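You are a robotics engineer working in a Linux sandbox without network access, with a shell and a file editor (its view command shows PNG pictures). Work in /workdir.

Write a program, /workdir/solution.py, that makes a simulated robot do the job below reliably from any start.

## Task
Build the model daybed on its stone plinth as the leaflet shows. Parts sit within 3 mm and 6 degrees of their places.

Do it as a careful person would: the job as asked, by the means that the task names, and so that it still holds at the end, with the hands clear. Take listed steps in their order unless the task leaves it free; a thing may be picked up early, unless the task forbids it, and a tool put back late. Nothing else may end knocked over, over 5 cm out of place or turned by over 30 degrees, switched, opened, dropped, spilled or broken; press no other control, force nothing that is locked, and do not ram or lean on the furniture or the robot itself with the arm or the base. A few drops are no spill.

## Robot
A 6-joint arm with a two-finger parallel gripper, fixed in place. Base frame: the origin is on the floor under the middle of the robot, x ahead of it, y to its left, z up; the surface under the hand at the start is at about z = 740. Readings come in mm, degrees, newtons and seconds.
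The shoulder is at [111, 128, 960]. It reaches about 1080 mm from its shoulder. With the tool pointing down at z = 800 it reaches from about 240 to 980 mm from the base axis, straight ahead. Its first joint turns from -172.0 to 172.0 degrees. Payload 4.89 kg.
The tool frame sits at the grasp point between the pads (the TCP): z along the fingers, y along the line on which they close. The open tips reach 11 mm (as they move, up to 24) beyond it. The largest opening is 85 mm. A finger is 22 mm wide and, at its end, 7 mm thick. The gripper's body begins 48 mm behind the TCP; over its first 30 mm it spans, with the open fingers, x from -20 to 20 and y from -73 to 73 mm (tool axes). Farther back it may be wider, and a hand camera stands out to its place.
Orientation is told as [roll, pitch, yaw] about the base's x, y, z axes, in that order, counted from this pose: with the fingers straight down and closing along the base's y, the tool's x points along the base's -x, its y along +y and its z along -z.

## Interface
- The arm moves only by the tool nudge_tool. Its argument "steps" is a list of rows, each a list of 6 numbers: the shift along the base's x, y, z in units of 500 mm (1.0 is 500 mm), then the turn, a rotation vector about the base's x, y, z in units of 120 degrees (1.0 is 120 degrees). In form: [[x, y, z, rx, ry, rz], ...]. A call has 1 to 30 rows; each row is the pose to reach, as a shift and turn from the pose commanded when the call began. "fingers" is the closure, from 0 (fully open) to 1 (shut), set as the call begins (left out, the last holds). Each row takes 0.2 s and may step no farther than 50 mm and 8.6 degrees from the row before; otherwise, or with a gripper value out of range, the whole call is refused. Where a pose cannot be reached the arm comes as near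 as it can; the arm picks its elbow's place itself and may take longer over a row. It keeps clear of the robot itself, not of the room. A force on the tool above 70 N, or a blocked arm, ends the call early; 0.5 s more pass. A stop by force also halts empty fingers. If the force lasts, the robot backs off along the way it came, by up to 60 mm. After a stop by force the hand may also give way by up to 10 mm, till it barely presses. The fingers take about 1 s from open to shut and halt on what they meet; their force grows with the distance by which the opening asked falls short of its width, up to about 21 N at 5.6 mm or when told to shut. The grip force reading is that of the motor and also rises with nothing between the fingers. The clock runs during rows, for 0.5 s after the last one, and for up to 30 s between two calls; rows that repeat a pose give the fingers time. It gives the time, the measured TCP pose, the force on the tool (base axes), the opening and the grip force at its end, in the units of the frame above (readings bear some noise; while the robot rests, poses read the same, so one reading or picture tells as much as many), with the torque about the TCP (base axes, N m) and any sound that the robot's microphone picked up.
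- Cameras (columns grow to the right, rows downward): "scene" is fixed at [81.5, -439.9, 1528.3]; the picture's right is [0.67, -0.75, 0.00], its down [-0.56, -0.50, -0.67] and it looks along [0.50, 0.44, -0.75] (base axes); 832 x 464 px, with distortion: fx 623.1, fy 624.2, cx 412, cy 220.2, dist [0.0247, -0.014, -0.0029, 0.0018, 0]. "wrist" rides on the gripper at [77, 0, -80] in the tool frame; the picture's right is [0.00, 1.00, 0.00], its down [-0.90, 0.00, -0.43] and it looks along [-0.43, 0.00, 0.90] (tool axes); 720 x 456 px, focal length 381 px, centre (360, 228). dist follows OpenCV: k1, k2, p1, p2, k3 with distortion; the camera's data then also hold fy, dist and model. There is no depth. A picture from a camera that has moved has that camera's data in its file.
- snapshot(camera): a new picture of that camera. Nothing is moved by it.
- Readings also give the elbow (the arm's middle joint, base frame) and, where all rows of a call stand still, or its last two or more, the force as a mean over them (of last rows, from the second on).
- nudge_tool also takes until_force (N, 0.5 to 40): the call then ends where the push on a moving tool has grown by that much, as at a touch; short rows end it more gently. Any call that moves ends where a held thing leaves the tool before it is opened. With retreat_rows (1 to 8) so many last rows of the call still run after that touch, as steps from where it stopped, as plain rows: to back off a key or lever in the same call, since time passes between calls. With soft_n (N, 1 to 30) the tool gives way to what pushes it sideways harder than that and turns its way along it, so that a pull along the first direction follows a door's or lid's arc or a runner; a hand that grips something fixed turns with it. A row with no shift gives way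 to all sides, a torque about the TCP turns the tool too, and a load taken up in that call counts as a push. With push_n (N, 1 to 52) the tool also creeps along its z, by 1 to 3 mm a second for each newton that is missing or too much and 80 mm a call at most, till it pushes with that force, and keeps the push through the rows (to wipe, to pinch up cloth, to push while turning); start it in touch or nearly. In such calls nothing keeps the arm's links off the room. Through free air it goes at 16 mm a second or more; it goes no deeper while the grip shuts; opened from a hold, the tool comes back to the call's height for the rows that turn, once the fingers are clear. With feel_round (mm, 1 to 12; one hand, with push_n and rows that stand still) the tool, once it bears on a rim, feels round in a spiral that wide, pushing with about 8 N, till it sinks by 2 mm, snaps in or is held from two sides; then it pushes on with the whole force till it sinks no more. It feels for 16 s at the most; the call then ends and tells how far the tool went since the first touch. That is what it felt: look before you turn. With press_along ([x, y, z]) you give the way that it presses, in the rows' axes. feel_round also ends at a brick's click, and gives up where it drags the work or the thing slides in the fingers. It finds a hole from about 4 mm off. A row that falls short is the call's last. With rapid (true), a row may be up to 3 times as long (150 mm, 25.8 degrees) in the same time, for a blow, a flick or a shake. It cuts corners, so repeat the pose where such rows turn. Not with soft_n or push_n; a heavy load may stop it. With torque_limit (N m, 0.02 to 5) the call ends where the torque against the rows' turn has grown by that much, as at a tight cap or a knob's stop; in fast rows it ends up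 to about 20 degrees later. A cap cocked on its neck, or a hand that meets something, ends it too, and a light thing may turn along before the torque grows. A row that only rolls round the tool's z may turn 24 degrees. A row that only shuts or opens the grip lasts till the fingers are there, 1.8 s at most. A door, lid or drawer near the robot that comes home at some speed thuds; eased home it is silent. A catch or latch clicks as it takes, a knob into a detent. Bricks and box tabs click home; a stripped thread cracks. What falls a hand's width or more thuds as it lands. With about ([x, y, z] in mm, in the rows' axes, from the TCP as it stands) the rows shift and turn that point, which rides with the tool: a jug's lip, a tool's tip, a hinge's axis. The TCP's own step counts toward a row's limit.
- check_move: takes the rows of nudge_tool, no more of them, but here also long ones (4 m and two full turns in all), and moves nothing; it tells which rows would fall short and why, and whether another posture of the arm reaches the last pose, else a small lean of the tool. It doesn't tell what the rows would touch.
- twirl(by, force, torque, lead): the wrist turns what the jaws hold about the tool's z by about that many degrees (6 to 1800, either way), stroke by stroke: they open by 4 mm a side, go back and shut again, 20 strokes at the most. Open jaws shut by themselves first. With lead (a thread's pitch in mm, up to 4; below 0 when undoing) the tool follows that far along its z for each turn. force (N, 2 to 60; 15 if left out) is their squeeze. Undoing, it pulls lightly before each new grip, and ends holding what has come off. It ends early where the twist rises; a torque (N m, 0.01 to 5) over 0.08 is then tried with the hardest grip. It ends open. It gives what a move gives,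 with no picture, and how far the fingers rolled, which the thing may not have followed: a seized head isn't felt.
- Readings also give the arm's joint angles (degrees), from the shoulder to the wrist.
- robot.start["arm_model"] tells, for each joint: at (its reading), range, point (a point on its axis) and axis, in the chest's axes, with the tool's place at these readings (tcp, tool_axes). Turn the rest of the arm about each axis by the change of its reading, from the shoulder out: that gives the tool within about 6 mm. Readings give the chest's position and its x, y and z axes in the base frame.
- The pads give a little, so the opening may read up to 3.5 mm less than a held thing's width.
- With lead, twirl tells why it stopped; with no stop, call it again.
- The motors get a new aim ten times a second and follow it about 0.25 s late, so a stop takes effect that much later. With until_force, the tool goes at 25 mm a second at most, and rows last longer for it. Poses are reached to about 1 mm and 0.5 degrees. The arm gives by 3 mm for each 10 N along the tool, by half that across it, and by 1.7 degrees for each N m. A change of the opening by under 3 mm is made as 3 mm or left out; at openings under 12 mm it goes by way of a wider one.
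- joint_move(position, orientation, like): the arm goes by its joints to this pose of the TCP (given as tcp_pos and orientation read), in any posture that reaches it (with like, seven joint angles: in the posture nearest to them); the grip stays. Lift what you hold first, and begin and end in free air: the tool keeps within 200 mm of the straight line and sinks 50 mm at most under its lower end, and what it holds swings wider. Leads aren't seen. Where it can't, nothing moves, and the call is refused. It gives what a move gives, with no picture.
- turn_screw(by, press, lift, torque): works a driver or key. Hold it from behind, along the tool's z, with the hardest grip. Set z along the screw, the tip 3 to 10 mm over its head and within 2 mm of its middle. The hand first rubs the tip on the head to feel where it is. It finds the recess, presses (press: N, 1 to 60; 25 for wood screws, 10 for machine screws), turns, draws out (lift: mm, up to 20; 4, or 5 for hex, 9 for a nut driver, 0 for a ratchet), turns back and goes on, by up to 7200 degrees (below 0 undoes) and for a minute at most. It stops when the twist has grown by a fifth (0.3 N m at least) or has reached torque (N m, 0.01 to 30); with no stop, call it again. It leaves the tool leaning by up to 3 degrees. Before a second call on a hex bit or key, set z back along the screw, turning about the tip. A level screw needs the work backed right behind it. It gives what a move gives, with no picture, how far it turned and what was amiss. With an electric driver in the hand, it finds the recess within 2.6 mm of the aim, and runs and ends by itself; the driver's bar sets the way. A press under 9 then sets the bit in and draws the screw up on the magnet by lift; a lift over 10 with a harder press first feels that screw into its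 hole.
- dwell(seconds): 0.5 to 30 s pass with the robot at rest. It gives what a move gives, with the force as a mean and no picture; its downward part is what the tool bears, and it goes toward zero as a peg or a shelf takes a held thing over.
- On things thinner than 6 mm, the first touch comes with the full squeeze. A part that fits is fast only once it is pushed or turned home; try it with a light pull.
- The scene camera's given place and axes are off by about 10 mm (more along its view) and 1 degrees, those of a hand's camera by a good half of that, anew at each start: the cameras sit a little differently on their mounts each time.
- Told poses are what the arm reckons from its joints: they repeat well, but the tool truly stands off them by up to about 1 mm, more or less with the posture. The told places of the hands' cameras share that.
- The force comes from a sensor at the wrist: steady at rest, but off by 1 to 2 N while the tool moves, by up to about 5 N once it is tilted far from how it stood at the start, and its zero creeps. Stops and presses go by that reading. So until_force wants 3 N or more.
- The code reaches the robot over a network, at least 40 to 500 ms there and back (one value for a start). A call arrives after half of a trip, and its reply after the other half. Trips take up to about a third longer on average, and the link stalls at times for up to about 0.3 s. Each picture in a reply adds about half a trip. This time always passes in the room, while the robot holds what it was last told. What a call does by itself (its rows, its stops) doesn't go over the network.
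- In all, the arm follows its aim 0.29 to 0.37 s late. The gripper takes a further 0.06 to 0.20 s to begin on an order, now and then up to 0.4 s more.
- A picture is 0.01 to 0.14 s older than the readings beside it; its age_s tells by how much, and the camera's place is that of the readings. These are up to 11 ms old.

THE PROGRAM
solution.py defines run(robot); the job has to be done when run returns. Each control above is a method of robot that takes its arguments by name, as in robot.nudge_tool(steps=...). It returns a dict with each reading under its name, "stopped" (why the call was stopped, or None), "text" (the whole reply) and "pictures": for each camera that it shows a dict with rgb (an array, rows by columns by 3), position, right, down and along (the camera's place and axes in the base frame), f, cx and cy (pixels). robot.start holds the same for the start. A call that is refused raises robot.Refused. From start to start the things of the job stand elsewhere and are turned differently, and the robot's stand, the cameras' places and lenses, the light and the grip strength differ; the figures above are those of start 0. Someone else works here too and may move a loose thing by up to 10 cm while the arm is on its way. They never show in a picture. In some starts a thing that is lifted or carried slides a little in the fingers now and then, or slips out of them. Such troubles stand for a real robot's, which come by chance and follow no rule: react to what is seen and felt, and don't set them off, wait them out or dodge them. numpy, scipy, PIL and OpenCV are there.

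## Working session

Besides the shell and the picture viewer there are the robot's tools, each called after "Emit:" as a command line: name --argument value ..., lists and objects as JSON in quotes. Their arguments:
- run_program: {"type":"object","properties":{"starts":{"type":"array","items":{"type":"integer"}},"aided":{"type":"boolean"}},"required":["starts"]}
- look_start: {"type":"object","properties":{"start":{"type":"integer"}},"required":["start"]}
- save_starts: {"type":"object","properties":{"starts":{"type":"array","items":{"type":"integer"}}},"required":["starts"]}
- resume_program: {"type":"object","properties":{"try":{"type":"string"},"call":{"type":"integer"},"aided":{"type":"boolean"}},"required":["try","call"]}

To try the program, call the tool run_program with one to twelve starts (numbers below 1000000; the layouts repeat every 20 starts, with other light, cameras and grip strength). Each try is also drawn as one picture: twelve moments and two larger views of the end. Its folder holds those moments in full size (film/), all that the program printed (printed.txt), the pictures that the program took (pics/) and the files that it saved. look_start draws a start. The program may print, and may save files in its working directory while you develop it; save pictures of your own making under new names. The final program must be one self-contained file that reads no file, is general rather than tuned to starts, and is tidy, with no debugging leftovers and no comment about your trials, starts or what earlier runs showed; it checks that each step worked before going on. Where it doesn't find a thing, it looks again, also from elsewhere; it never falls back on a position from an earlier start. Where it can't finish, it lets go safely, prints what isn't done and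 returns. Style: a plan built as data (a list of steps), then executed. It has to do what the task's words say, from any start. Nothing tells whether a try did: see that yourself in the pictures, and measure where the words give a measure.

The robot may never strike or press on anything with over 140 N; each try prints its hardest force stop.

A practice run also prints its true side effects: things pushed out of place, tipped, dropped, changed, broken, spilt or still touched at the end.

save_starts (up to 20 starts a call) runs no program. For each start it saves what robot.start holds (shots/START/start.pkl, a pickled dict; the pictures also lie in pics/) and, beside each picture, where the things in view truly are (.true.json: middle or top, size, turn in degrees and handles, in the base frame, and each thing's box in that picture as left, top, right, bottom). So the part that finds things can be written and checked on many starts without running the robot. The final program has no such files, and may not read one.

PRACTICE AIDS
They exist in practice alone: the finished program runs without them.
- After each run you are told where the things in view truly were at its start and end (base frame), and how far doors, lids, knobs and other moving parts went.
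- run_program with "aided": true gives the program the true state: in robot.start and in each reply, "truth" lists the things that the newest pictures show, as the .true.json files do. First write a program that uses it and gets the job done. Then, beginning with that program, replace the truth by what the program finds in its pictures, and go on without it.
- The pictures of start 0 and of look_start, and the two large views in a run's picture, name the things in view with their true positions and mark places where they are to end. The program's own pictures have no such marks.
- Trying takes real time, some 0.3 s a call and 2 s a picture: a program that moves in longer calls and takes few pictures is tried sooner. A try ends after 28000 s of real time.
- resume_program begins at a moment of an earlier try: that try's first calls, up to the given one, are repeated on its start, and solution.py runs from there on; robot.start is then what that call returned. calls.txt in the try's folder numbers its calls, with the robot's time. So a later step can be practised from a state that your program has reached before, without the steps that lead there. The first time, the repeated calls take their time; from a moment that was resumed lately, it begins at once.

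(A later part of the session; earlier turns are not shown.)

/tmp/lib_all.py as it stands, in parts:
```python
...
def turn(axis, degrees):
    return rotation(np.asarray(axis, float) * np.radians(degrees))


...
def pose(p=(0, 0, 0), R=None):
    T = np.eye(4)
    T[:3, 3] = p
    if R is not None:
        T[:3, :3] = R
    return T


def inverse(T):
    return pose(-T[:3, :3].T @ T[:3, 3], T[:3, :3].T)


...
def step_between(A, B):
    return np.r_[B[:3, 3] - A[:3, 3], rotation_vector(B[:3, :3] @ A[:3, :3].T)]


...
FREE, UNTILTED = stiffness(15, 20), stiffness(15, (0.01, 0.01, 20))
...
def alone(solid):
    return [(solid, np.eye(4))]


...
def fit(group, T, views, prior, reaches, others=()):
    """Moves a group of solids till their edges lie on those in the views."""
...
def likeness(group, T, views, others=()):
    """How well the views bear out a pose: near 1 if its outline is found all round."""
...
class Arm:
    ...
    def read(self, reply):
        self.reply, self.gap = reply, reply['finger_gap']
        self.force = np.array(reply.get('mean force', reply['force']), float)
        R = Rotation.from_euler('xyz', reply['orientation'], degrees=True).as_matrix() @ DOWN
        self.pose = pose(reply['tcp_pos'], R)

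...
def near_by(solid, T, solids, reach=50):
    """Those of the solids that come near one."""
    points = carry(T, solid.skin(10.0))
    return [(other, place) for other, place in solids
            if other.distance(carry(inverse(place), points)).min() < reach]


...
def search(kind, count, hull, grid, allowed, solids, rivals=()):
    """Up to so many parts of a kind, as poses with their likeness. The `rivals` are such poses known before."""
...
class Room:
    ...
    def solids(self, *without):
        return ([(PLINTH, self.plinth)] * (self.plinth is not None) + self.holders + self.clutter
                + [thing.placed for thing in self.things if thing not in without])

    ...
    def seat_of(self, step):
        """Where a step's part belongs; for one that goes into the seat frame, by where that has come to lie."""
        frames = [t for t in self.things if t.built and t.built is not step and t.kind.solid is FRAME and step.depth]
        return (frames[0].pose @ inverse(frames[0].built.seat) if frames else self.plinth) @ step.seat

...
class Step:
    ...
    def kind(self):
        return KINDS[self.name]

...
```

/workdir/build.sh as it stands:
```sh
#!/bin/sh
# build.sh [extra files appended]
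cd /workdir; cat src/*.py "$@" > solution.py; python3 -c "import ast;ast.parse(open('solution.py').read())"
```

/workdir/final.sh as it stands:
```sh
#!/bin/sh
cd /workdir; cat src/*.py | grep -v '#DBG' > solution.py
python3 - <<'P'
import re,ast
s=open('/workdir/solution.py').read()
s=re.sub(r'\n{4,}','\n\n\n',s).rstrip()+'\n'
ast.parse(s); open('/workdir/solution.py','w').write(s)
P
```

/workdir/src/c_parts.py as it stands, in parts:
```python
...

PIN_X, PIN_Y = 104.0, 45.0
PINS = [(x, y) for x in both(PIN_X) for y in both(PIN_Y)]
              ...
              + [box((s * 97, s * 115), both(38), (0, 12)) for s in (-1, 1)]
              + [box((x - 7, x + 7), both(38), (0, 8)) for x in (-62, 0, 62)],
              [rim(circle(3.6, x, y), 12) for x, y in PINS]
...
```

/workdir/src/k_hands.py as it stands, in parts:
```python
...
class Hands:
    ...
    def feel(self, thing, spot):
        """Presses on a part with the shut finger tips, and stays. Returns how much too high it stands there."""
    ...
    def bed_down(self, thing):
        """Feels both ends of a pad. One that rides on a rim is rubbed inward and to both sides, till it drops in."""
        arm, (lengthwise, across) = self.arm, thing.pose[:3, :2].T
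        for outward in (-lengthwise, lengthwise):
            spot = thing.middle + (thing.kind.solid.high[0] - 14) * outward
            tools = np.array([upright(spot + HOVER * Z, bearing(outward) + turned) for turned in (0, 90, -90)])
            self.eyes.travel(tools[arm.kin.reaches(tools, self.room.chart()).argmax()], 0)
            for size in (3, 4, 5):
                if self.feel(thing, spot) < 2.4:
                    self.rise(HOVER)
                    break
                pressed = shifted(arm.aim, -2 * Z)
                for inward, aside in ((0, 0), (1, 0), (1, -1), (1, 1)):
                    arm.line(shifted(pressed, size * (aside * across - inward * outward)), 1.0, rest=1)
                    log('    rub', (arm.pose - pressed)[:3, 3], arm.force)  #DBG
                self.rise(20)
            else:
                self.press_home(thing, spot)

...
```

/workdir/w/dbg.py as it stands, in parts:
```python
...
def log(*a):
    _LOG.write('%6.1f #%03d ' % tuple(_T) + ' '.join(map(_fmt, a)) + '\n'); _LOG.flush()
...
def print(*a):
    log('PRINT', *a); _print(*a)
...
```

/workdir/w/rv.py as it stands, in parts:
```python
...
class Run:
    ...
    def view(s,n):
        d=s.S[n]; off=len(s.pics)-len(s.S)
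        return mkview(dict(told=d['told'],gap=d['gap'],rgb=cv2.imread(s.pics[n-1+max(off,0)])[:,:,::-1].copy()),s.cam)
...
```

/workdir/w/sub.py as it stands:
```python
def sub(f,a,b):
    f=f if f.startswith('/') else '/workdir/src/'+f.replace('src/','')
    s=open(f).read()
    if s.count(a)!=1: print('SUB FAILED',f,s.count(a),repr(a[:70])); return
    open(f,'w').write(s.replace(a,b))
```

View /workdir/w/a.png

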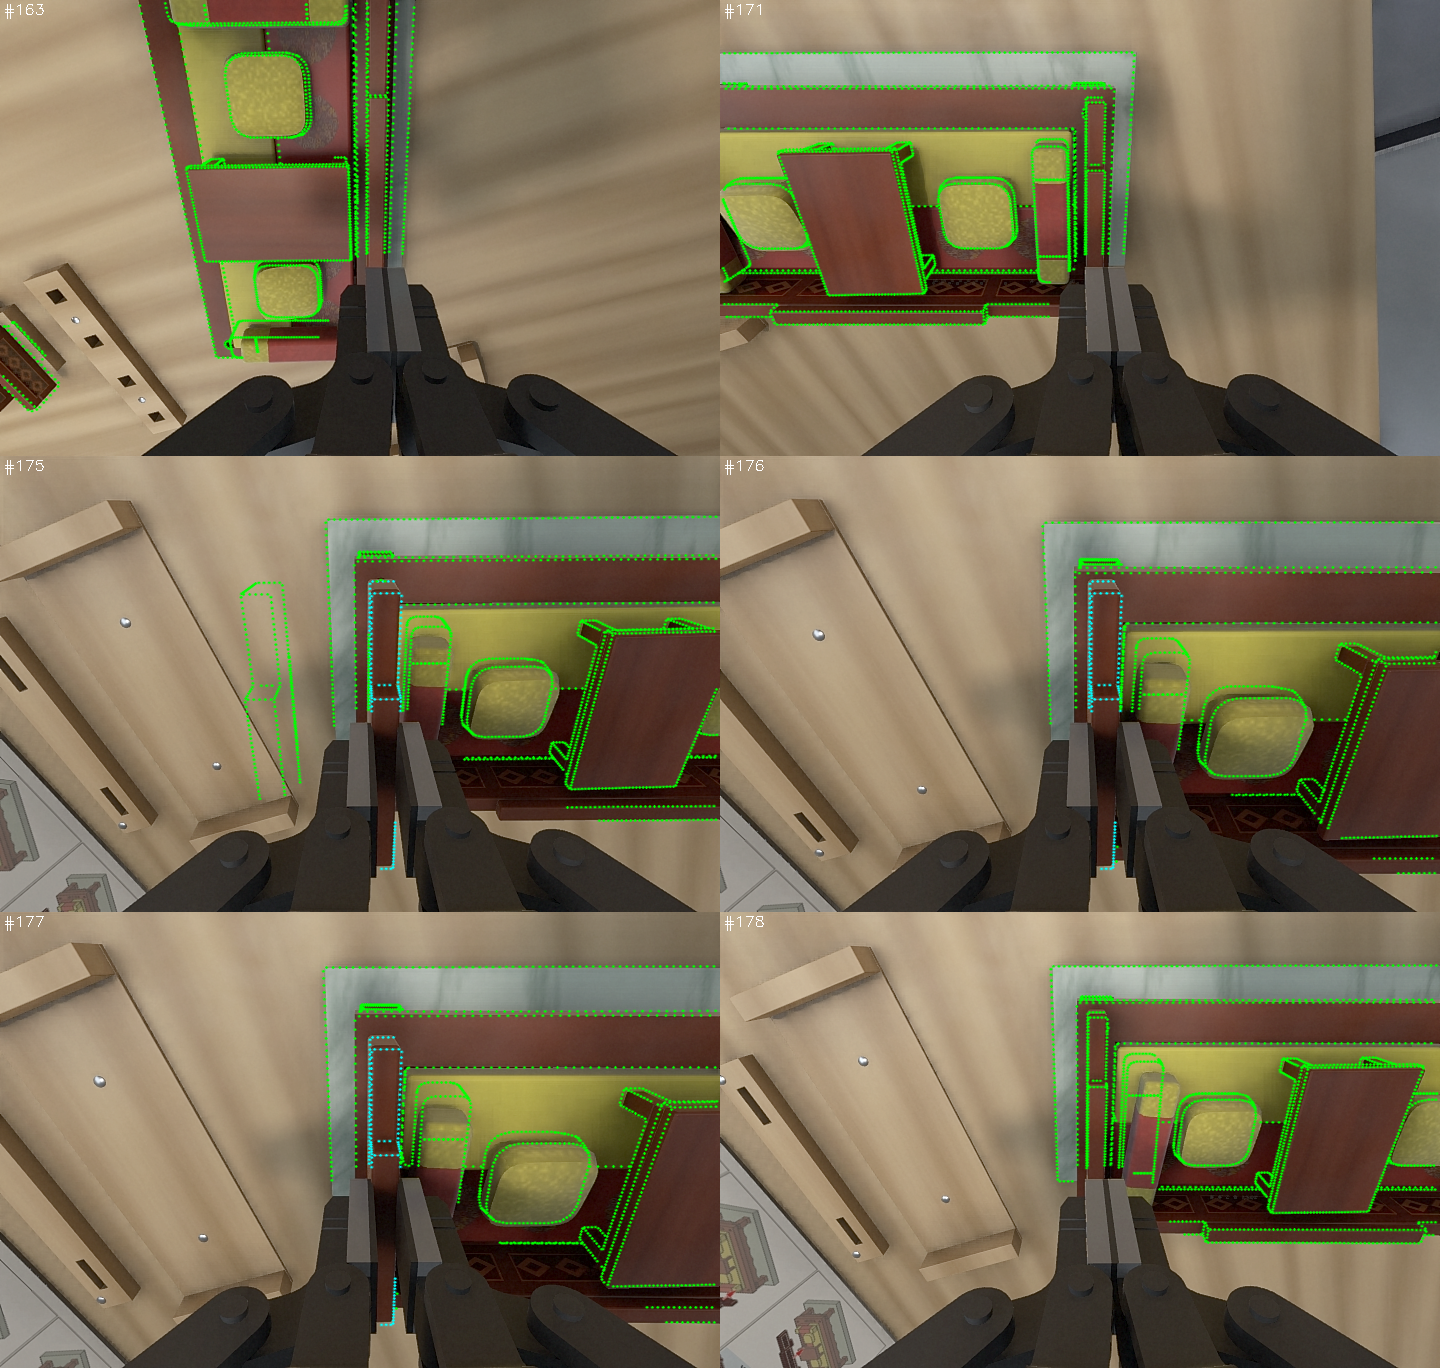

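```bash
cd /workdir && sed -n 186,243p runs/044_start158/log.txt | cut -c1-170; sed -n 290,340p runs/044_start158/log.txt | grep "in short\|STEP\|inspect" | cut -c1-150; sed -n 500,530p runs/044_start158/log.txt | cut -c1-150; python3 w/rv.py 044_start158 90 100 104 109 -w 2
```

```text
 384.4 #085 STEP yellow pad (0 -19.30 64) from [ 738. -217.  746.] cost 0.4 w37 tip[30, 0, 6] tilt 0/0 gaps 55/49 drop 0.0
 389.7 #086     confirm [ 0.18 -0.4  -0.17] 0.01 0.91
 394.5 #086     took short 0.16 error [-0.27  0.03  0.16] gap 37.20 force [-0.03  0.53  1.3 ]
 396.1 #087     held [-0.   -0.02  1.56 -0.    0.53 -0.01] 0.61 0.72 0.85
 400.1 #088     held [ 0.01 -0.    0.79  0.   -0.53 -0.01] 0.72 0.80 0.95
 400.1 #088     model [-0.06 -0.09  0.07] 0.10 0.81
 400.1 #088     miss [0.38 0.4  0.6 ]
 402.3 #089     held [ 0.01 -0.01  0.77 -0.   -0.43 -0.01] 0.76 0.84 0.96
 402.3 #089     model [0.25 0.14 0.02] 0.04 0.79
 402.3 #089     miss [0.36 0.16 0.74]
 403.9 #089     in short 0.22 force [-0.2  0.   0.7] at [ 0.24 -0.3   0.28 -0.05 -0.15 -0.15]
 405.9 #089     slid [  2.03 -17.72  68.82] [-0.8  0.9  0.8] False
 409.0 #089     slid [  2.2 -20.6  64.9] [0.1 0.8 0.2] False
 418.9 #089     pressed 0.65 [-0.3  1.1  5.6]
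 429.1 #089     pressed -1.11 [-0.9  2.   3.5]
 430.6 #090     model [-0.44 -1.33  0.05] 0.17 0.73
 430.6 #090     inspect [-0.12 -1.59  0.42 -0.88 -0.25 -0.22] 0.30 0.66
 430.6 #090 STEP red pad (0 18.60 64) None
 430.6 #090   shove
 444.2 #090     shoving [-0.29  0.27 -0.27] [ 0.  -0.8  2.7]
 447.0 #090     shoved [-32.49 -34.93   0.23] [ 0.4 -0.3  3.3]
 461.4 #094   check red pad [ 770.03 -210.74  746.  ] [ 0.56 -0.89 -0.83  1.33 -1.42  0.12] 0.75
 461.4 #094   missing []
 461.4 #094 STEP red pad (0 18.60 64) from [ 770. -212.  747.] cost 2.8 w37 tip[30, 0, 8] tilt 2/0 gaps 55/49 drop 5.8
 464.7 #095     confirm [-0.15 -0.07 -0.24] 0.10 0.59
 469.6 #095     took short -0.38 error [ 0.57  0.14 -0.28] gap 36.80 force [-0.1   0.29  1.37]
 471.2 #096     held [-0.02 -0.04  1.78 -0.    0.14 -0.  ] 0.63 0.95 0.99
 475.2 #097     held [ 0.01 -0.03 -0.3   0.   -0.29 -0.  ] 0.95 0.98 0.97
 475.2 #097     model [-0.01 -0.22 -0.03] 0.02 0.96
 475.2 #097     miss [0.31 0.64 0.69]
 477.2 #098     held [ 0.01 -0.02 -0.49  0.   -0.6  -0.  ] 0.92 0.92 0.93
 477.2 #098     model [-0.18 -0.05  0.04] 0.01 1.11
 477.2 #098     miss [0.94 0.16 0.72]
 479.0 #099     held [ 0.   -0.03 -0.32  0.   -0.29 -0.  ] 0.88 0.89 0.91
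 479.0 #099     model [-0.06  0.05 -0.03] 0.02 1.08
 479.0 #099     miss [0.19 0.22 1.01]
 480.9 #099     in short -0.03 force [0.1 0.  1.1] at [-0.04 -0.25 -0.22  0.22  0.42  0.11]
 482.9 #099     slid [ 1.58 18.34 68.18] [-0.3  2.1  1.9] False
 492.8 #099     pressed 0.71 [-0.2  0.4  6.3]
 505.6 #099     pressed 0.49 [-1.3  1.3  6.4]
 507.1 #100     model [ 0.12 -0.13  0.02] 0.01 0.99
 507.1 #100     inspect [ 0.97 -2.31  1.93  0.77  0.57 -0.15] 0.42 0.68
 526.7 #104     model [0.18 0.1  0.01] 0.02 0.92
 526.7 #104   check red pad [ 483.21 -357.45  809.86] [-0.4  -0.28 -0.62 -1.66  1.79  0.19] 0.56
 526.7 #104     seated 0.61 [-0.4  -0.28 -0.62 -1.66  1.79  0.19]
 526.7 #104   missing []
 526.7 #104 STEP bolster (-86 0 76) from [ 353. -802.  749.] cost 0.1 w16 tip[0, 0, 3] tilt 0/0 gaps 34/28 drop 0.0
 532.8 #105     confirm [-0.81 -0.45 -0.02] 0.08 0.76
 538.1 #105     took short -0.20 error [ 0.1  0.  -0.2] gap 16.10 force [-0.49  0.45  0.87]
 544.6 #107     model [ 0.56  0.2  -0.34] 0.17 0.75
 544.6 #107     miss [1.14 0.11 1.37]
 547.1 #108     model [ 0.24  0.08 -0.32] 0.00 0.68
 547.1 #108     miss [0.18 0.54 0.34]
 548.7 #108   !stopped stopped in row 3: the force on the tool changed by as much as was asked; the commanded pose now lies on the row's line, as far along as the tool go
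 548.7 #108     in short 2.22 force [0.4 0.2 1.7] at [ 0.12 -0.72  2.22 -0.    0.    0.05]
 551.6 #109     model [-0.57 -0.08 -0.16] 0.21 0.76
 551.6 #109     inspect [ 1.74  0.4   0.46 -0.23  0.1  -0.82] 0.33 0.54
 551.6 #109 STEP bolster (86 0 76) from [ 373. -705.  747.] cost 0.1 w16 tip[0, 0, 3] tilt 0/0 gaps 34/28 drop 0.0
 655.9 #131 STEP low table (0 0 76) from [ 233. -692.  752.] cost 0.3 w46 tip[0, 0, 12] tilt 0/0 gaps 64/58 drop 0.0
 679.3 #136     in short 1.41 force [0.2 0.4 1.5] at [ 0.48  0.1   1.41 -0.15 -0.04  0.46]
 682.5 #137     inspect [ 0.14 -0.16  0.18 -0.63 -0.49  0.45] 0.69 0.70
 682.5 #137 STEP cushion (-50 0 76) from [ 465. -584.  746.] cost 0.1 w36 tip[0, 0, 3] tilt 0/0 gaps 54/48 drop 0.0
 707.0 #141     in short 0.08 force [ 0.2 -0.2  1.8] at [ 0.17  0.03  0.08 -0.01 -0.22  0.21]
 710.2 #142     inspect [ 0.01  0.26  0.29 -0.3   0.    1.45] 0.49 0.53
 710.2 #142 STEP cushion (50 0 76) None
 746.5 #149 STEP cushion (50 0 76) from [ 156. -600.  746.] cost 0.1 w36 tip[0, 0, 3] tilt 0/0 gaps 54/48 drop 0.0
 766.5 #153     in short 2.86 force [ 0.8 -0.4  1.4] at [-0.16 -0.3   2.86 -0.18  0.14 -0.04]
 769.6 #154     inspect [ 1.74  0.76 -0.4   0.02  0.3   1.95] 0.14 0.48
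 769.6 #154 STEP backrest (0 47 58) from [ 664. -617.  764.] cost 0.3 w8 tip[45, 0, 24] tilt 0/0 gaps 26/20 drop 0.0
1140.4 #225     pressed 0.99 [-0.9  3.1  6.2]
1141.9 #226     model [0.13 0.31 0.03] 0.29 0.72
1141.9 #226     inspect [ 4.4   2.29  0.02  0.15 -0.44 -0.18] 0.59 0.63
1161.1 #230     model [ 0.16 -0.32 -0.31] 0.03 0.72
1161.1 #230   check low table [ 466.28 -364.97  827.87] [ 0.07 -0.06 -0.45  0.    0.   -0.3 ] 0.55
1161.1 #230     seated 0.55 [ 0.21 -0.21 -0.28 -0.63 -0.48  0.16]
1161.1 #230   check bolster [ 430.81 -287.24  823.26] [-0.04  0.08 -0.53  0.    0.    0.02] 0.68
1161.1 #230     seated 0.39 [ 1.75  0.26 -0.22 -0.    0.   -0.2 ]
1161.1 #230   check cushion [ 444.6  -319.87  821.3 ] [-0.42  0.56  0.73 -0.   -0.    1.11] 0.61
1161.1 #230     seated 0.52 [-0.42  0.56  0.73 -0.   -0.    1.11]
1161.1 #230   check cushion [ 487.75 -410.71  821.29] [-0.15 -0.83  0.68 -0.    0.   -0.27] 0.65
1161.1 #230     seated 0.37 [-0.28 -1.52  0.68 -0.    0.   -0.27]
1161.1 #230   check bolster [ 503.46 -442.47  822.93] [-0.61  0.71  0.11 -0.    0.   -3.18] 0.73
1161.1 #230     seated 0.47 [-0.61  0.71  0.11 -0.    0.   -3.18]
1161.1 #230   check backrest [ 508.75 -344.63  820.16] [-0.14 -0.09 -0.94 -0.29  0.08  0.15] 0.58
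1161.1 #230     seated 0.55 [-0.14 -0.09 -0.94 -0.29  0.08  0.15]
1161.1 #230   missing []
1178.8 #234     model [-0.08  0.09 -0.39] 0.06 0.76
1178.8 #234   check low table [ 466.19 -364.89  827.48] [ 0.4  -0.19 -0.53  0.    0.   -0.64] 0.59
1178.8 #234     seated 0.57 [ 0.53 -0.35 -0.36 -0.63 -0.48 -0.19]
1178.8 #234   check bolster [ 430.65 -287.19  822.87] [ 0.19  0.04  0.01  0.   -0.   -0.3 ] 0.69
1178.8 #234     seated 0.35 [ 1.98  0.21  0.32 -0.   -0.   -0.52]
1178.8 #234   check cushion [ 444.48 -319.8   820.91] [-0.38  0.55  1.01  0.    0.    1.22] 0.64
1178.8 #234     seated 0.53 [-0.38  0.55  1.01  0.    0.    1.22]
1178.8 #234   check cushion [ 487.71 -410.6   820.9 ] [-0.21 -0.89  0.98 -0.    0.    0.06] 0.69
1178.8 #234     seated 0.38 [-0.34 -1.58  0.98 -0.    0.    0.06]
1178.8 #234   check bolster [ 502.85 -441.65  822.66] [-0.05 -0.06  0.17 -0.    0.   -0.2 ] 0.71
1178.8 #234     seated 0.48 [-0.66  0.64  0.28 -0.    0.   -3.38]
1178.8 #234   missing []
1182.9 #234 END cpu 152.66
```

View /workdir/w/a.png

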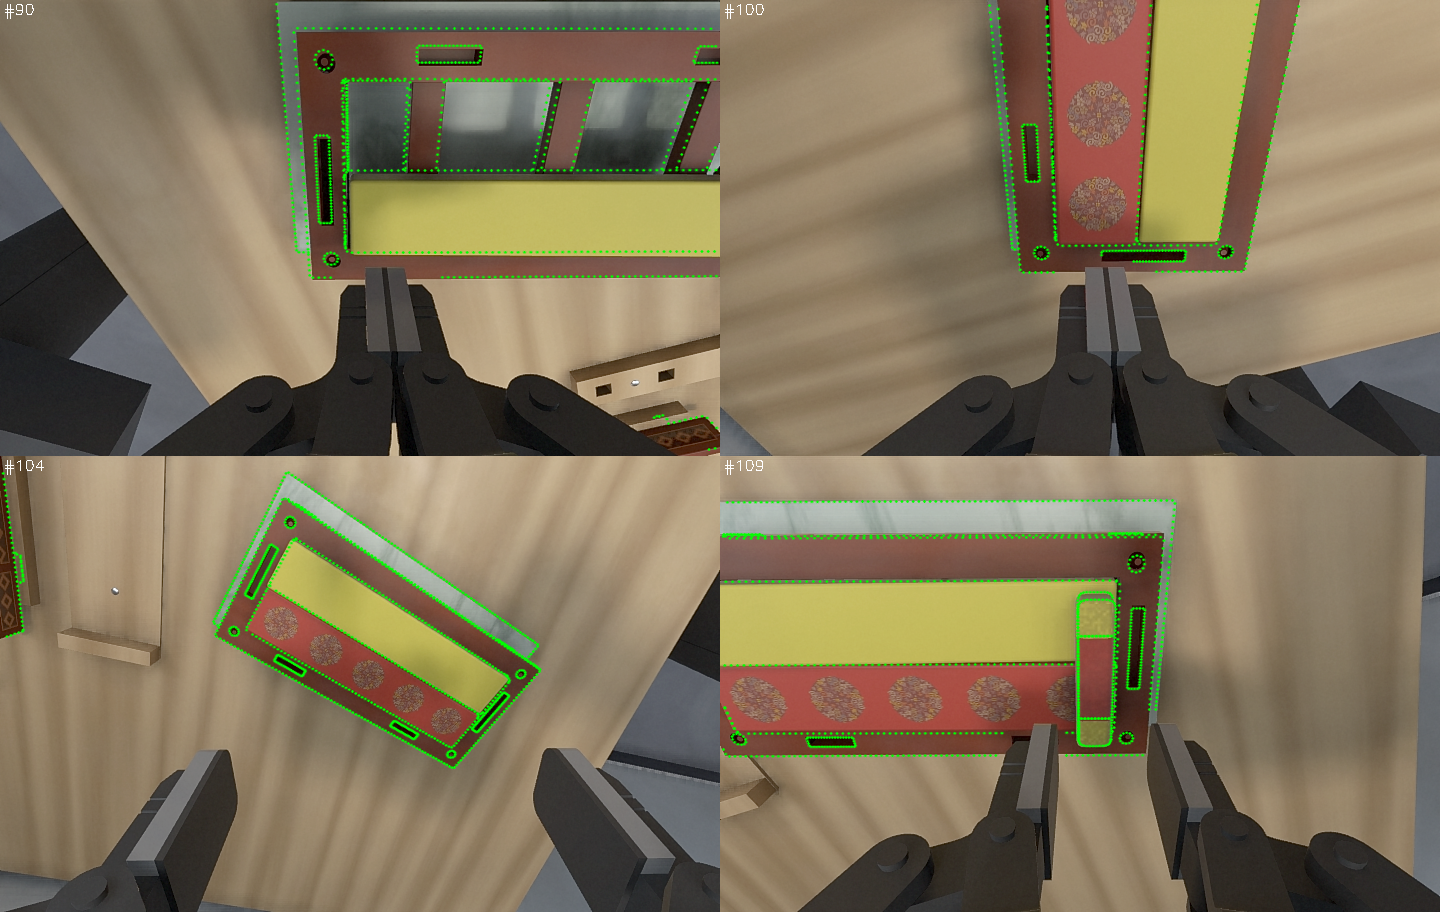

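```bash
cd /workdir && cat w/res.py; for n in 104 131 163 178; do python3 w/res.py 044_start158 $n ""; done; cat > solution.py <<'E'
def run(robot):
    pass
E
cat w/truth_end.py
```

```text
# res.py RUN n [python lines]: builds solution.py that resumes after look n
exec(open('/workdir/w/rv.py').read().split("if __name__")[0])
import base64,subprocess
R=Run(sys.argv[1]); n=int(sys.argv[2]); d=dict(R.S[n+1]); d['told']=None
calls=[l.split() for l in open(R.dir+'/calls.txt')]
call=[int(c[0]) for c in calls if c[-1]=='snapshot'][n-1]
src='\n'.join(sys.argv[3:])+'\n'+open('/workdir/w/chaos.py').read()+f'''
import base64
def run(robot):
    d=pickle.loads(base64.b64decode({base64.b64encode(pickle.dumps(d))!r}))
    b=Builder(robot); _B.append(b); room=b.room; b.arm.camera.seat=d['seat']; b.arm.camera.tint=d['tint']; b.eyes.surveys=1
    room.plinth,room.bench=d['plinth'],d['bench']; S=room.bench
    room.things=[Thing(KINDS[k],T,None if i is None else PLAN[i]) for k,T,i in d['things']]
    room.holders=[(h,S) for h in HOLDERS]; room.clutter=[(WALLS,S),(OTHER_KIT,S),(LEAFLET,S@pose((0,40,0)))]
    b.eyes.find_plinth=b.eyes.find_bench=lambda: None
    survey=b.eyes.survey
    def once(): b.eyes.survey=survey
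    b.eyes.survey=once
    if 'STOP' in globals(): del PLAN[STOP:]
    b.build(); log('END')
'''
open('/tmp/res_extra.py','w').write(src)
subprocess.run(['/workdir/build.sh','w/dbg.py','/tmp/res_extra.py']); print(os.path.basename(R.dir),'call',call,'t',R.S[n]['t'])
044_start158 call 316 t 526.7
044_start158 call 391 t 655.9
044_start158 call 488 t 809.3
044_start158 call 536 t 876.7
# run: plinth(x,y,yaw), frame(x,y), {kind:[(x,y)..]}
TRUE = {
'041_start152': ((646,180,-91),(646,179),dict(bolster=[(645,93),(647,265)],cushion=[(646,131)])),
'042_start142': ((578,191,-88.6),(578,191),dict(bolster=[(579,106),(575,277)],cushion=[(576,240)])),
'042_start143': ((626,185,-91.6),(627,186),dict(bolster=[(629,272),(624,100)],cushion=[(628,236),(625,135)],table=[(627,186)])),
'042_start144': ((576,97,-91),(576,97),dict(bolster=[(574,11),(577,183)],cushion=[(577,145),(575,46)],table=[(575,97)])),
'042_start145': ((681,-12,-90),(681,-11),dict(bolster=[(681,-97),(681,74)],cushion=[(681,40),(680,-61)],table=[(681,-12)])),
'042_start146': ((675,146,-91.5),(675,147),dict(bolster=[(677,233),(673,61)],cushion=[(673,98)])),
'042_start147': ((508,-461,-135),(507,-461),dict(bolster=[(566,-401),(445,-522)],cushion=[(542,-427),(471,-497)])),
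'042_start148': ((525,137,130),(526,137),dict(bolster=[(470,203),(581,71)],cushion=[(494,174),(559,98)])),
'042_start149': ((685,33,-90),(684,34),dict(bolster=[(685,-51),(685,120)],cushion=[(684,-15)])),
'042_start150': ((518,143,178),(518,144),dict(bolster=[(432,147),(604,141)],cushion=[(570,143),(470,146)],table=[(518,145)])),
'042_start151': ((663,35,16.7),(663,35),dict(bolster=[(581,10),(746,61)],cushion=[(712,50)])),
}
```

Emit:
resume_program --try "044_start158" --call 391

```text
start 158: the program ran to its end; ended at 656 s after 0 calls; force stops 0; side effects: none; picture: runs/045_start158/film.png
truly, at the start (base frame, mm): stone plinth middle [467.0, -364.0, 748.0], turned -64.0 degrees; model leg middle [312.0, -587.0, 764.0], turned -35.0 degrees; model leg middle [494.0, -801.0, 773.0], turned -30.0 degrees; model leg middle [297.0, -733.0, 770.0], turned 55.0 degrees; model leg middle [249.0, -503.0, 770.0], turned 32.0 degrees; short apron middle [476.0, -747.0, 761.0], turned -135.0 degrees; long apron middle [589.0, -542.0, 756.0], turned -135.0 degrees; short apron middle [183.0, -736.0, 751.0], turned -33.0 degrees; long apron middle [624.0, -578.0, 756.0], turned -135.0 degrees; seat frame middle [684.0, -320.0, 746.0], turned -43.0 degrees; yellow model pad middle [738.0, -217.0, 746.0], turned -46.0 degrees; red model pad middle [801.0, -178.0, 746.0], turned -43.0 degrees; model backrest middle [663.0, -617.0, 764.0], turned -135.0 degrees; model armrest middle [310.0, -616.0, 760.0], turned -45.0 degrees; model armrest middle [278.0, -648.0, 760.0], turned -45.0 degrees; model bolster middle [353.0, -803.0, 747.0], turned 72.0 degrees
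truly, at the end (base frame, mm): stone plinth middle [467.0, -365.0, 748.0], turned -64.0 degrees; model leg middle [553.0, -439.0, 776.0], turned 26.0 degrees; model leg middle [472.0, -478.0, 776.0], turned -65.0 degrees; model leg middle [462.0, -252.0, 776.0], turned 26.0 degrees; model leg middle [381.0, -291.0, 776.0], turned -154.0 degrees; short apron middle [422.0, -271.0, 785.0], turned -154.0 degrees; long apron middle [507.0, -345.0, 785.0], turned -64.0 degrees; short apron middle [512.0, -458.0, 785.0], turned 26.0 degrees; long apron middle [426.0, -384.0, 785.0], turned -64.0 degrees; seat frame middle [466.0, -366.0, 802.0], turned -64.0 degrees; yellow model pad middle [449.0, -375.0, 811.0], turned -64.0 degrees; red model pad middle [483.0, -358.0, 810.0], turned -64.0 degrees; model backrest middle [663.0, -617.0, 764.0], turned -135.0 degrees; model armrest middle [310.0, -616.0, 760.0], turned -45.0 degrees; model armrest middle [278.0, -648.0, 760.0], turned -45.0 degrees; model bolster middle [431.0, -288.0, 823.0], turned 116.0 degrees
```

Emit:
resume_program --try "044_start158" --call 488

```text
start 158: the program ran to its end; ended at 809 s after 0 calls; force stops 0; side effects: none; picture: runs/046_start158/film.png
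truly, at the start (base frame, mm): stone plinth middle [467.0, -364.0, 748.0], turned -64.0 degrees; model leg middle [312.0, -587.0, 764.0], turned -35.0 degrees; model leg middle [494.0, -801.0, 773.0], turned -30.0 degrees; model leg middle [297.0, -733.0, 770.0], turned 55.0 degrees; model leg middle [249.0, -503.0, 770.0], turned 32.0 degrees; short apron middle [476.0, -747.0, 761.0], turned -135.0 degrees; long apron middle [589.0, -542.0, 756.0], turned -135.0 degrees; short apron middle [183.0, -736.0, 751.0], turned -33.0 degrees; long apron middle [624.0, -578.0, 756.0], turned -135.0 degrees; seat frame middle [684.0, -320.0, 746.0], turned -43.0 degrees; yellow model pad middle [738.0, -217.0, 746.0], turned -46.0 degrees; red model pad middle [801.0, -178.0, 746.0], turned -43.0 degrees; model backrest middle [663.0, -617.0, 764.0], turned -135.0 degrees; model armrest middle [310.0, -616.0, 760.0], turned -45.0 degrees; model armrest middle [278.0, -648.0, 760.0], turned -45.0 degrees; model bolster middle [353.0, -803.0, 747.0], turned 72.0 degrees
truly, at the end (base frame, mm): stone plinth middle [467.0, -365.0, 748.0], turned -64.0 degrees; model leg middle [472.0, -478.0, 776.0], turned -65.0 degrees; model leg middle [381.0, -291.0, 776.0], turned -154.0 degrees; short apron middle [422.0, -271.0, 785.0], turned -154.0 degrees; long apron middle [507.0, -345.0, 785.0], turned -64.0 degrees; short apron middle [512.0, -458.0, 785.0], turned 26.0 degrees; long apron middle [426.0, -385.0, 785.0], turned -64.0 degrees; seat frame middle [466.0, -366.0, 802.0], turned -64.0 degrees; yellow model pad middle [449.0, -375.0, 811.0], turned -64.0 degrees; red model pad middle [482.0, -358.0, 810.0], turned -64.0 degrees; model backrest middle [509.0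, -345.0, 820.0], turned -64.0 degrees; model armrest middle [310.0, -616.0, 760.0], turned -45.0 degrees; model armrest middle [278.0, -648.0, 760.0], turned -45.0 degrees; model bolster middle [430.0, -288.0, 823.0], turned 116.0 degrees; model cushion middle [444.0, -320.0, 823.0], turned 117.0 degrees; model bolster middle [511.0, -441.0, 826.0], turned -67.0 degrees
```

```bash
cd /workdir && cat w/t32.py | head -30; sed -n 255,318p runs/044_start158/calls.txt | cut -c1-150; python3 - <<'E'
import sys; sys.argv=sys.argv[:1]
exec(open('/workdir/w/rv.py').read().split("if __name__")[0])
R=Run('044_start158')
for ns,st in (((101,102,103,104),105),((115,116,117,118),119),((90,),91)):
    room=R.room(st); views=[R.view(n) for n in ns]
    for th in room.things:
        if 'pad' in th.kind.name and th.built:
            seat=room.seat_of(th.built); others=near_by(*th.placed,room.solids(th))
            res=[]
            for tip in (0,-1.3,1.3):
              for roll in (0,-6,6):
                T=fit(alone(th.kind.solid),seat@pose((0,0,abs(tip)*1.3+abs(roll)/3),turn(Y,tip)@turn(X,roll)),views,FREE,(3,2,2),others)
                res.append((likeness(alone(th.kind.solid),T,views,others),step_between(np.eye(4),inverse(seat)@T)*(1,1,1,57,57,57)))
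            res.sort(key=lambda r:-r[0]); print(ns,th.kind.name,likeness(alone(th.kind.solid),seat,views,others),*res[:2],sep='\n   ')
E
```

```text
import glob,re
for f in sorted(glob.glob('/workdir/runs/03*/log.txt')+glob.glob('/workdir/runs/029*/log.txt')):
    cur=None; out=[]
    for l in open(f):
        m=re.search(r'STEP (\w+) (pad|\()',l)
        if 'STEP' in l:
            cur=m and m.group(1)
            if cur in('yellow','red') and 'None' not in l: out.append('|'+cur[0].upper()+re.search(r'tip\[(-?\d+)',l).group(1))
            if cur=='bolster': out.append('|B')
        if cur in('yellow','red'):
            if ' in short' in l: out.append('in%.1f'%float(l.split('short')[1].split()[0]))
            if ' slid' in l:
                v=[float(x) for x in re.findall(r'-?\d+\.?\d*',l.split('slid')[1].split(']')[0])]
                out.append('(%.1f,%.1f)%s'%(v[0],v[1],'*' if 'True' in l else ''))
            if ' pressed' in l: out.append('p%.1f'%float(l.split('pressed')[1].split()[0]))
        if cur=='bolster' and ' in short' in l: out.append('%.1f'%float(l.split('short')[1].split()[0]))
    print(f.split('/')[-2][4:].replace('start',''),' '.join(out)[:170])
255 416.0 s nudge_tool
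256 417.2 s nudge_tool
257 418.9 s nudge_tool
258 420.5 s nudge_tool
259 424.1 s nudge_tool
260 426.1 s nudge_tool
261 427.3 s nudge_tool
262 429.1 s nudge_tool
263 430.6 s nudge_tool
264 430.7 s snapshot
265 439.5 s nudge_tool
266 440.4 s nudge_tool
267 441.8 s nudge_tool
268 444.2 s nudge_tool
269 447.0 s nudge_tool
270 447.9 s nudge_tool
271 449.5 s nudge_tool
272 454.6 s nudge_tool
273 454.6 s snapshot
274 458.0 s nudge_tool
275 458.1 s snapshot
276 459.4 s nudge_tool
277 459.5 s snapshot
278 461.4 s nudge_tool
279 461.6 s snapshot
280 464.7 s nudge_tool
281 464.8 s snapshot
282 466.5 s nudge_tool
283 467.8 s nudge_tool
284 469.6 s nudge_tool
285 471.2 s nudge_tool
286 471.3 s snapshot
287 475.2 s nudge_tool
288 475.3 s snapshot
289 477.2 s nudge_tool
290 477.2 s snapshot
291 479.0 s nudge_tool
292 479.0 s snapshot
293 480.9 s nudge_tool
294 482.9 s nudge_tool
295 484.5 s nudge_tool
296 486.2 s nudge_tool
297 487.9 s nudge_tool
298 489.9 s nudge_tool
299 491.1 s nudge_tool
300 492.8 s nudge_tool
301 494.4 s nudge_tool
302 500.6 s nudge_tool
303 502.6 s nudge_tool
304 503.8 s nudge_tool
305 505.6 s nudge_tool
306 507.1 s nudge_tool
307 507.2 s snapshot
308 514.3 s nudge_tool
309 516.7 s nudge_tool
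310 517.0 s snapshot
311 520.1 s nudge_tool
312 520.1 s snapshot
313 523.4 s nudge_tool
314 523.5 s snapshot
315 526.7 s nudge_tool
316 526.8 s snapshot
317 532.8 s nudge_tool
318 532.9 s snapshot
(101, 102, 103, 104)
   red pad
   0.6096874516497042
   (np.float64(0.6307385250833275), array([ 0.04, -0.29, -0.58, -0.69, -0.77,  0.21]))
   (np.float64(0.6008887142636469), array([ 0.06, -0.46, -0.59, -2.35, -0.73,  0.17]))
(101, 102, 103, 104)
   yellow pad
   0.5722460750067246
   (np.float64(0.9095624430811173), array([ 1.34, -0.52,  1.06,  0.05, -1.42,  0.03]))
   (np.float64(0.909536799658161), array([ 1.35, -0.53,  1.04, -0.03, -1.4 ,  0.03]))
(115, 116, 117, 118)
   red pad
   0.5507804213641788
   (np.float64(0.5227491716742286), array([-0.44, -1.62,  2.12,  1.09, -1.48, -0.13]))
   (np.float64(0.4986591406959777), array([ 0.38,  0.67,  2.83,  3.28,  0.46, -0.2 ]))
(115, 116, 117, 118)
   yellow pad
   0.7797420260551174
   (np.float64(0.9459188975723294), array([ 1.24, -0.3 ,  1.62,  1.31, -1.41,  0.09]))
   (np.float64(0.943970364179694), array([ 1.24, -0.3 ,  1.62,  1.32, -1.4 ,  0.08]))
(90,)
   yellow pad
   0.2968693841905795
   (np.float64(0.6650120698677442), array([ 0.23, -1.64, -0.81, -5.32, -1.37, -0.02]))
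   (np.float64(0.6644016738532584), array([ 0.23, -1.66, -0.84, -5.47, -1.39, -0.02]))
```

```bash
cd /workdir && cat > w/t43.py <<'E'
import glob,re
for f in sorted(glob.glob('/workdir/runs/04[1-4]*/log.txt')):
    cur=None; out=[]
    for l in open(f):
        m=re.search(r'STEP (\w+) (pad|\()',l)
        if 'STEP' in l:
            cur=m and m.group(1)
            if cur in('yellow','red') and 'None' not in l: out.append('|'+cur[0].upper())
            if cur=='bolster': out.append('|B')
        if cur in('yellow','red'):
            if ' pressed' in l:
                fz=re.findall(r'-?\d+\.?\d*',l.split('[')[1])[2]
                out.append('%.1f(%s)'%(float(l.split('pressed')[1].split()[0]),fz))
        if cur=='bolster' and ' in short' in l: out.append('%.1f'%float(l.split('short')[1].split()[0]))
    print(f.split('/')[-2][4:].replace('start',''),' '.join(out)[:170])
E
python3 w/t43.py
```

```text
152 |Y 0.2(4.7) 0.1(4.5) |R 0.6(4.7) 0.3(4.3) |B -0.2 |B -0.5
142 |Y -0.4(1.3) -0.5(1.7) |R |R 0.2(5.4) 0.9(6.2) |B -0.3 |B -0.2
143 |Y -0.2(5.6) -0.3(4.5) |R 0.9(5.8) 0.2(4.9) |B -0.4 |B -0.4
144 |Y -0.6(0.8) -0.0(1.1) |R |R -0.2(1.9) -0.0(1.8) |B -0.7 |B -1.0
145 |Y -0.8(0.8) 0.2(5.) |R 0.1(4.8) -0.0(4.5) |B -0.2 |B -0.6
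146 |Y 0.4(5.1) 0.3(5.8) |R -0.0(4.4) 0.3(5.7) |B -0.2 |B |B -0.4
147 |Y 0.0(4.5) -0.4(5.1) |R 0.1(5.3) -0.4(4.7) |B -0.9 |B -1.0
148 |Y -0.7(0.4) -0.6(0.5) |R |R 0.3(4.9) -0.7(0.8) |B 0.1 |B -0.2
149 |Y 0.6(4.5) -0.1(0.3) |R 0.1(-0.4) 0.4(-0.4) |B -0.5 |B -0.2
150 |Y 0.7(6.) -1.2(4.1) |R -1.6(1.5) -0.4(1.3) |B 4.3 |B 3.7 |B 3.7 |B -0.1 |B 0.5
151 |Y 0.8(6.) 0.5(4.8) |R -0.2(1.3) 0.9(6.6) |B -0.6 |B |B -0.7
153 |Y 0.6(6.) -0.7(1.4) |R 0.5(5.) 0.2(6.5) |B -0.7 |B -0.8
154 |Y -0.0(5.7) -1.1(0.7) |R |R -0.6(4.3) -0.6(5.) |B -0.6 |B -0.6
155 |Y 3.2(-0.6) 3.3(0.1) 3.4(0.7) 3.5(0.) |Y |Y |Y |Y -1.6(0.5) -0.4(1.) |R 1.0(5.8) -0.2(-0.3) |B 0.2 |B 0.2
156 |Y -0.6(0.2) 0.2(4.7) |R |R 0.5(5.2) -0.9(0.4) |B -0.1 |B -0.1
157 |Y 0.0(4.4) -0.5(1.1) |R |R |R 0.5(6.2) -0.4(0.9) |B 0.2 |B 0.1
158 |Y 0.0(5.5) -1.2(4.1) |R 0.1(6.2) -0.7(1.2) |B 2.9 |B -0.6
159 |Y -0.9(0.9) -0.7(4.7) |R 0.1(5.2) 0.0(5.2) |B 0.3 |B 2.8
160 |Y -0.9(2.2) -0.1(1.8) |R 0.9(7.1) 0.2(1.6) |B -0.7 |B -0.7
161 |Y -0.4(0.3) -0.5(0.9) |R -0.3(0.8) 0.1(4.5) |B -0.5 |B -0.2
162 |Y |Y -0.7(0.3) -0.5(0.7) |R -0.1(0.) 0.4(3.8) |B 2.0 |B -0.7
158 |Y 0.7(5.6) -1.1(3.5) |R 0.7(6.3) 0.5(6.4) |B 2.2 |B 4.4 |B |B 3.9 |B |B |B 2.7
```

```bash
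cd /workdir && python3 - <<'E'
import sys; sys.path.insert(0,'w')
from sub import sub
sub('src/c_parts.py',"PIN_X, PIN_Y = 104.0, 45.0","PIN_X, PIN_Y, BAR_X = 104.0, 45.0, 62.0")
sub('src/c_parts.py',"for x in (-62, 0, 62)],","for x in (-BAR_X, 0, BAR_X)],")
sub('src/k_hands.py','''        """Feels both ends of a pad. One that rides on a rim is rubbed inward and to both sides, till it drops in."""
''','''        """Feels a pad over both outer crossbars; pressed farther out, it would tip up.

        One that rides on a rim is rubbed inward and to both sides, till it drops in.
        """
''')
sub('src/k_hands.py',"spot = thing.middle + (thing.kind.solid.high[0] - 14) * outward","spot = thing.middle + BAR_X * outward")
sub('src/k_hands.py',"if self.feel(thing, spot) < 2.4:","if self.feel(thing, spot) < 1.9:")
E
cat src/g_room.py | sed -n 1,100p; cat w/chaos.py
```

```text
# ---------------------------------------------------------------- the room

@dataclass(eq=False)
class Thing:
    """A part of the kit, where it is believed to be, and the step that has built it in."""
    kind: Kind
    pose: np.ndarray
    built: object = None

    @property
    def placed(self):
        return self.kind.solid, self.pose

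    @property
    def middle(self):
        return carry(self.pose, self.kind.solid.middle)


class Room:
    """What is known of the bench and all that stands on it."""

    def __init__(self, plinth):
        self.plinth, self.bench = plinth, None
        self.holders, self.clutter, self.things = [], [], []

    def solids(self, *without):
        return ([(PLINTH, self.plinth)] * (self.plinth is not None) + self.holders + self.clutter
                + [thing.placed for thing in self.things if thing not in without])

    def loose(self, kind=None):
        return [thing for thing in self.things if not thing.built and kind in (None, thing.kind)]

    def missing(self, kind):
        return kind.count - sum(thing.kind is kind for thing in self.things)

    def open_steps(self, plan):
        return [step for step in plan if not any(thing.built is step for thing in self.things)]

    def seat_of(self, step):
        """Where a step's part belongs; for one that goes into the seat frame, by where that has come to lie."""
        frames = [t for t in self.things if t.built and t.built is not step and t.kind.solid is FRAME and step.depth]
        return (frames[0].pose @ inverse(frames[0].built.seat) if frames else self.plinth) @ step.seat

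    def in_place(self, step, T, tolerance=2.0):
        """Is a pose near enough to a step's seat? No part can lie lower than that, whatever it seems."""
        seat = step.kind.nearest(self.seat_of(step), T)
        T = shifted(T, np.clip(seat[2, 3] - T[2, 3], 0, 3) * Z)
        return same_pose(step.kind, T, seat, tolerance, 8) and abs(step_between(seat, T)[5]) < np.radians(2 * tolerance)

    def engaged(self, step, T):
        """Must a part that seems to be at this pose be in its seat? Just beside it, a firm one stands higher."""
        seat, middle = self.seat_of(step), step.kind.solid.middle
        return step.firm and same_pose(step.kind, T, seat, 11, 14) and (carry(T, middle) - carry(seat, middle))[2] < 2.5

    def settled(self, kind, T):
        """A pose that all but stands in a holder or rests on the table, brought to that height."""
        for place in RACKED.get(kind.name, ()):
            if same_pose(kind, T, self.bench @ place, 6, 3):
                return pose((*T[:2, 3], TABLE + place[2, 3]), turn(Z, bearing(T[:3, 0])))
        gap = carry(T, kind.solid.corners)[:, 2].min() - TABLE
        return shifted(T, -gap * Z) if gap < 1.6 and np.abs(T[2, :3]).max() > 0.999 else T

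    def on_plinth(self, thing):
        return bool(near_by(*thing.placed, [(PLINTH_SPACE, self.plinth)], 3))

    def least_likeness(self, thing):
        """Less will do for a soft part, and on the model, where a part is seen against its own colour."""
        return FAINT if thing.kind.soft or self.on_plinth(thing) else LIKELY

    def move_model(self, plinth):
        for thing in self.things:
            if thing.built:
                thing.pose = plinth @ inverse(self.plinth) @ thing.pose
        self.plinth = plinth

    def chart(self, *without):
        return Relief(Grid((-300, -1200), (1300, 900), 4.0), self.solids(*without))

    def close_up(self, point, *without):
        return Relief(around(point, 270, 1.0), self.solids(*without))

    def on_bench(self, points):
        local = carry(inverse(self.bench), points)
        return ((local >= BENCH.min(0)) & (local <= BENCH.max(0)))[..., :2].all(-1)

    def free_places(self, thing, R, count=4):
        """Poses of a thing so turned, in each heading that fits, on a few roomy spots of the table within reach."""
        solid, chart = thing.kind.solid, self.chart(thing)
        points = chart.grid.points(*np.indices(chart.grid.shape))
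        clearance = ndimage.distance_transform_edt((chart.layer(0) < TABLE + 1) & self.on_bench(points))
        spots = points[::3, ::3][clearance[::3, ::3] > 5]
        reach = np.hypot(spots[:, 0], spots[:, 1])
        poses = [resting(solid, turn(Z, yaw) @ R, (0, 0)) for yaw in range(0, 360, 30)]
        room = np.array([clearance[chart.grid.cells(spots[:, None] + carry(T, solid.skin(20.0)))].min(1)
                         for T in poses]) * chart.grid.cell
        merit = room.clip(0, 70).mean(0) - np.abs(reach - 620) / 12 - np.linalg.norm(spots - thing.middle, axis=1) / 60
        merit[(reach < 380) | (reach > 880) | (np.abs(bearing(spots.T)) > 76) | (room.max(0) < 20)] = -np.inf
        places = []
        for _ in range(count):
            if np.isfinite(merit).any():

CHAOS = globals().get('CHAOS', {})
_approach = Hands.approach
_rng = np.random.default_rng(globals().get('SEED', 0))
def _chaos(self, step, seat):
    todo = CHAOS.get(step.name)
    if todo:
        where, todo[:] = todo[0], todo[1:]
        room, thing, arm = self.room, self.move.thing, self.arm
        goal = room.plinth @ seat
        for _i in range(60):
            if where == 'lift':
                arm.line(stepped(arm.aim, np.r_[_rng.normal(size=2) * 5, _rng.uniform(-10, 15), np.radians(_rng.normal(size=3) * (2, 2, 4))])); T = arm.pose @ self.hold; break
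            if where == 'model':
                p = carry(room.plinth, np.array([_rng.uniform(-100, 100), _rng.uniform(-55, 55), 0]))
            else:
                t = _rng.uniform(0.2, 0.7); p = (1 - t) * arm.pose[:3, 3] + t * goal[:3, 3] + _rng.uniform(-40, 40, 3)
                if PLINTH_SPACE.distance(carry(inverse(room.plinth), np.array([[p[0], p[1], 800]])))[0] < 50 and _i < 30: continue
            T = pose((p[0], p[1], goal[2, 3]), turn(Z, _rng.uniform(-35, 35)) @ goal[:3, :3])
            clear = -room.close_up(T[:3, 3], thing).headroom([T], thing.kind.solid.skin(3.0), 16)[0]
            T = shifted(T, max(clear + _rng.uniform(18, 35), 24) * Z)
            try:
                self.carry_to(T); break
            except Trouble:
                if not self.move: raise
        log('  CHAOS', step.name, where, carry(T, thing.kind.solid.middle), carry(inverse(room.plinth), T[:3, 3]))
        rows = [[0.0] * 6] * 4
        arm.read(arm.robot.nudge_tool(steps=rows, fingers=1 - (self.move.grip.width + 8) / 85.3))
        arm.follow([arm.aim] * 2, 0)
        self.check_hold()
    _approach(self, step, seat)
Hands.approach = _chaos
```

```bash
cd /workdir && ./final.sh && python3 w/lint.py; awk 'length>120' solution.py | wc -l; ./build.sh w/dbg.py; cp -r src w/src_v6
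```

```text
0
```

Emit:
run_program --starts '[163]'

```text
start 163: the program ran to its end; ended at 894 s after 504 calls; force stops 0; side effects: none; picture: runs/047_start163/film.png
truly, at the start (base frame, mm): stone plinth middle [626.0, 186.0, 748.0], turned -92.0 degrees; model leg middle [769.0, 17.0, 770.0], turned -104.0 degrees; model leg middle [526.0, -137.0, 770.0], turned 76.0 degrees; model leg middle [724.0, -126.0, 770.0], turned 95.0 degrees; model leg middle [470.0, 140.0, 770.0], turned -146.0 degrees; short apron middle [925.0, -171.0, 751.0], turned -70.0 degrees; long apron middle [750.0, 183.0, 756.0], turned -90.0 degrees; short apron middle [838.0, -49.0, 754.0], turned -149.0 degrees; long apron middle [800.0, 183.0, 756.0], turned -90.0 degrees; seat frame middle [633.0, 413.0, 746.0], turned 3.0 degrees; yellow model pad middle [671.0, 518.0, 746.0], turned 3.0 degrees; red model pad middle [709.0, 586.0, 746.0], turned 176.0 degrees; model backrest middle [855.0, 183.0, 764.0], turned -90.0 degrees; model armrest middle [605.0, -66.0, 760.0], turned 0.0 degrees; model armrest middle [605.0, -112.0, 760.0], turned 0.0 degrees; model bolster middle [729.0, -67.0, 747.0], turned -94.0 degrees
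truly, at the end (base frame, mm): stone plinth middle [626.0, 186.0, 748.0], turned -92.0 degrees; model leg middle [584.0, 291.0, 776.0], turned 88.0 degrees; model leg middle [578.0, 83.0, 776.0], turned 178.0 degrees; model leg middle [674.0, 289.0, 776.0], turned -92.0 degrees; short apron middle [623.0, 82.0, 785.0], turned 178.0 degrees; long apron middle [672.0, 185.0, 785.0], turned 88.0 degrees; seat frame middle [626.0, 186.0, 802.0], turned -92.0 degrees; yellow model pad middle [607.0, 187.0, 810.0], turned 88.0 degrees; red model pad middle [645.0, 186.0, 810.0], turned -92.0 degrees; model backrest middle [673.0, 185.0, 820.0], turned -92.0 degrees; model armrest middle [624.0, 292.0, 816.0], turned -2.0 degrees; model armrest middle [618.0, 80.0, 816.0], turned -2.0 degrees; model bolster middle [629.0, 272.0, 823.0], turned -92.0 degrees; model cushion middle [623.0, 136.0, 823.0], turned 88.0 degrees; model bolster middle [623.0, 101.0, 823.0], turned 88.0 degrees; model cushion middle [628.0, 236.0, 823.0], turned -92.0 degrees
Trying again: the short apron is not where it was
Trying again: the seat frame is not in the fingers
```

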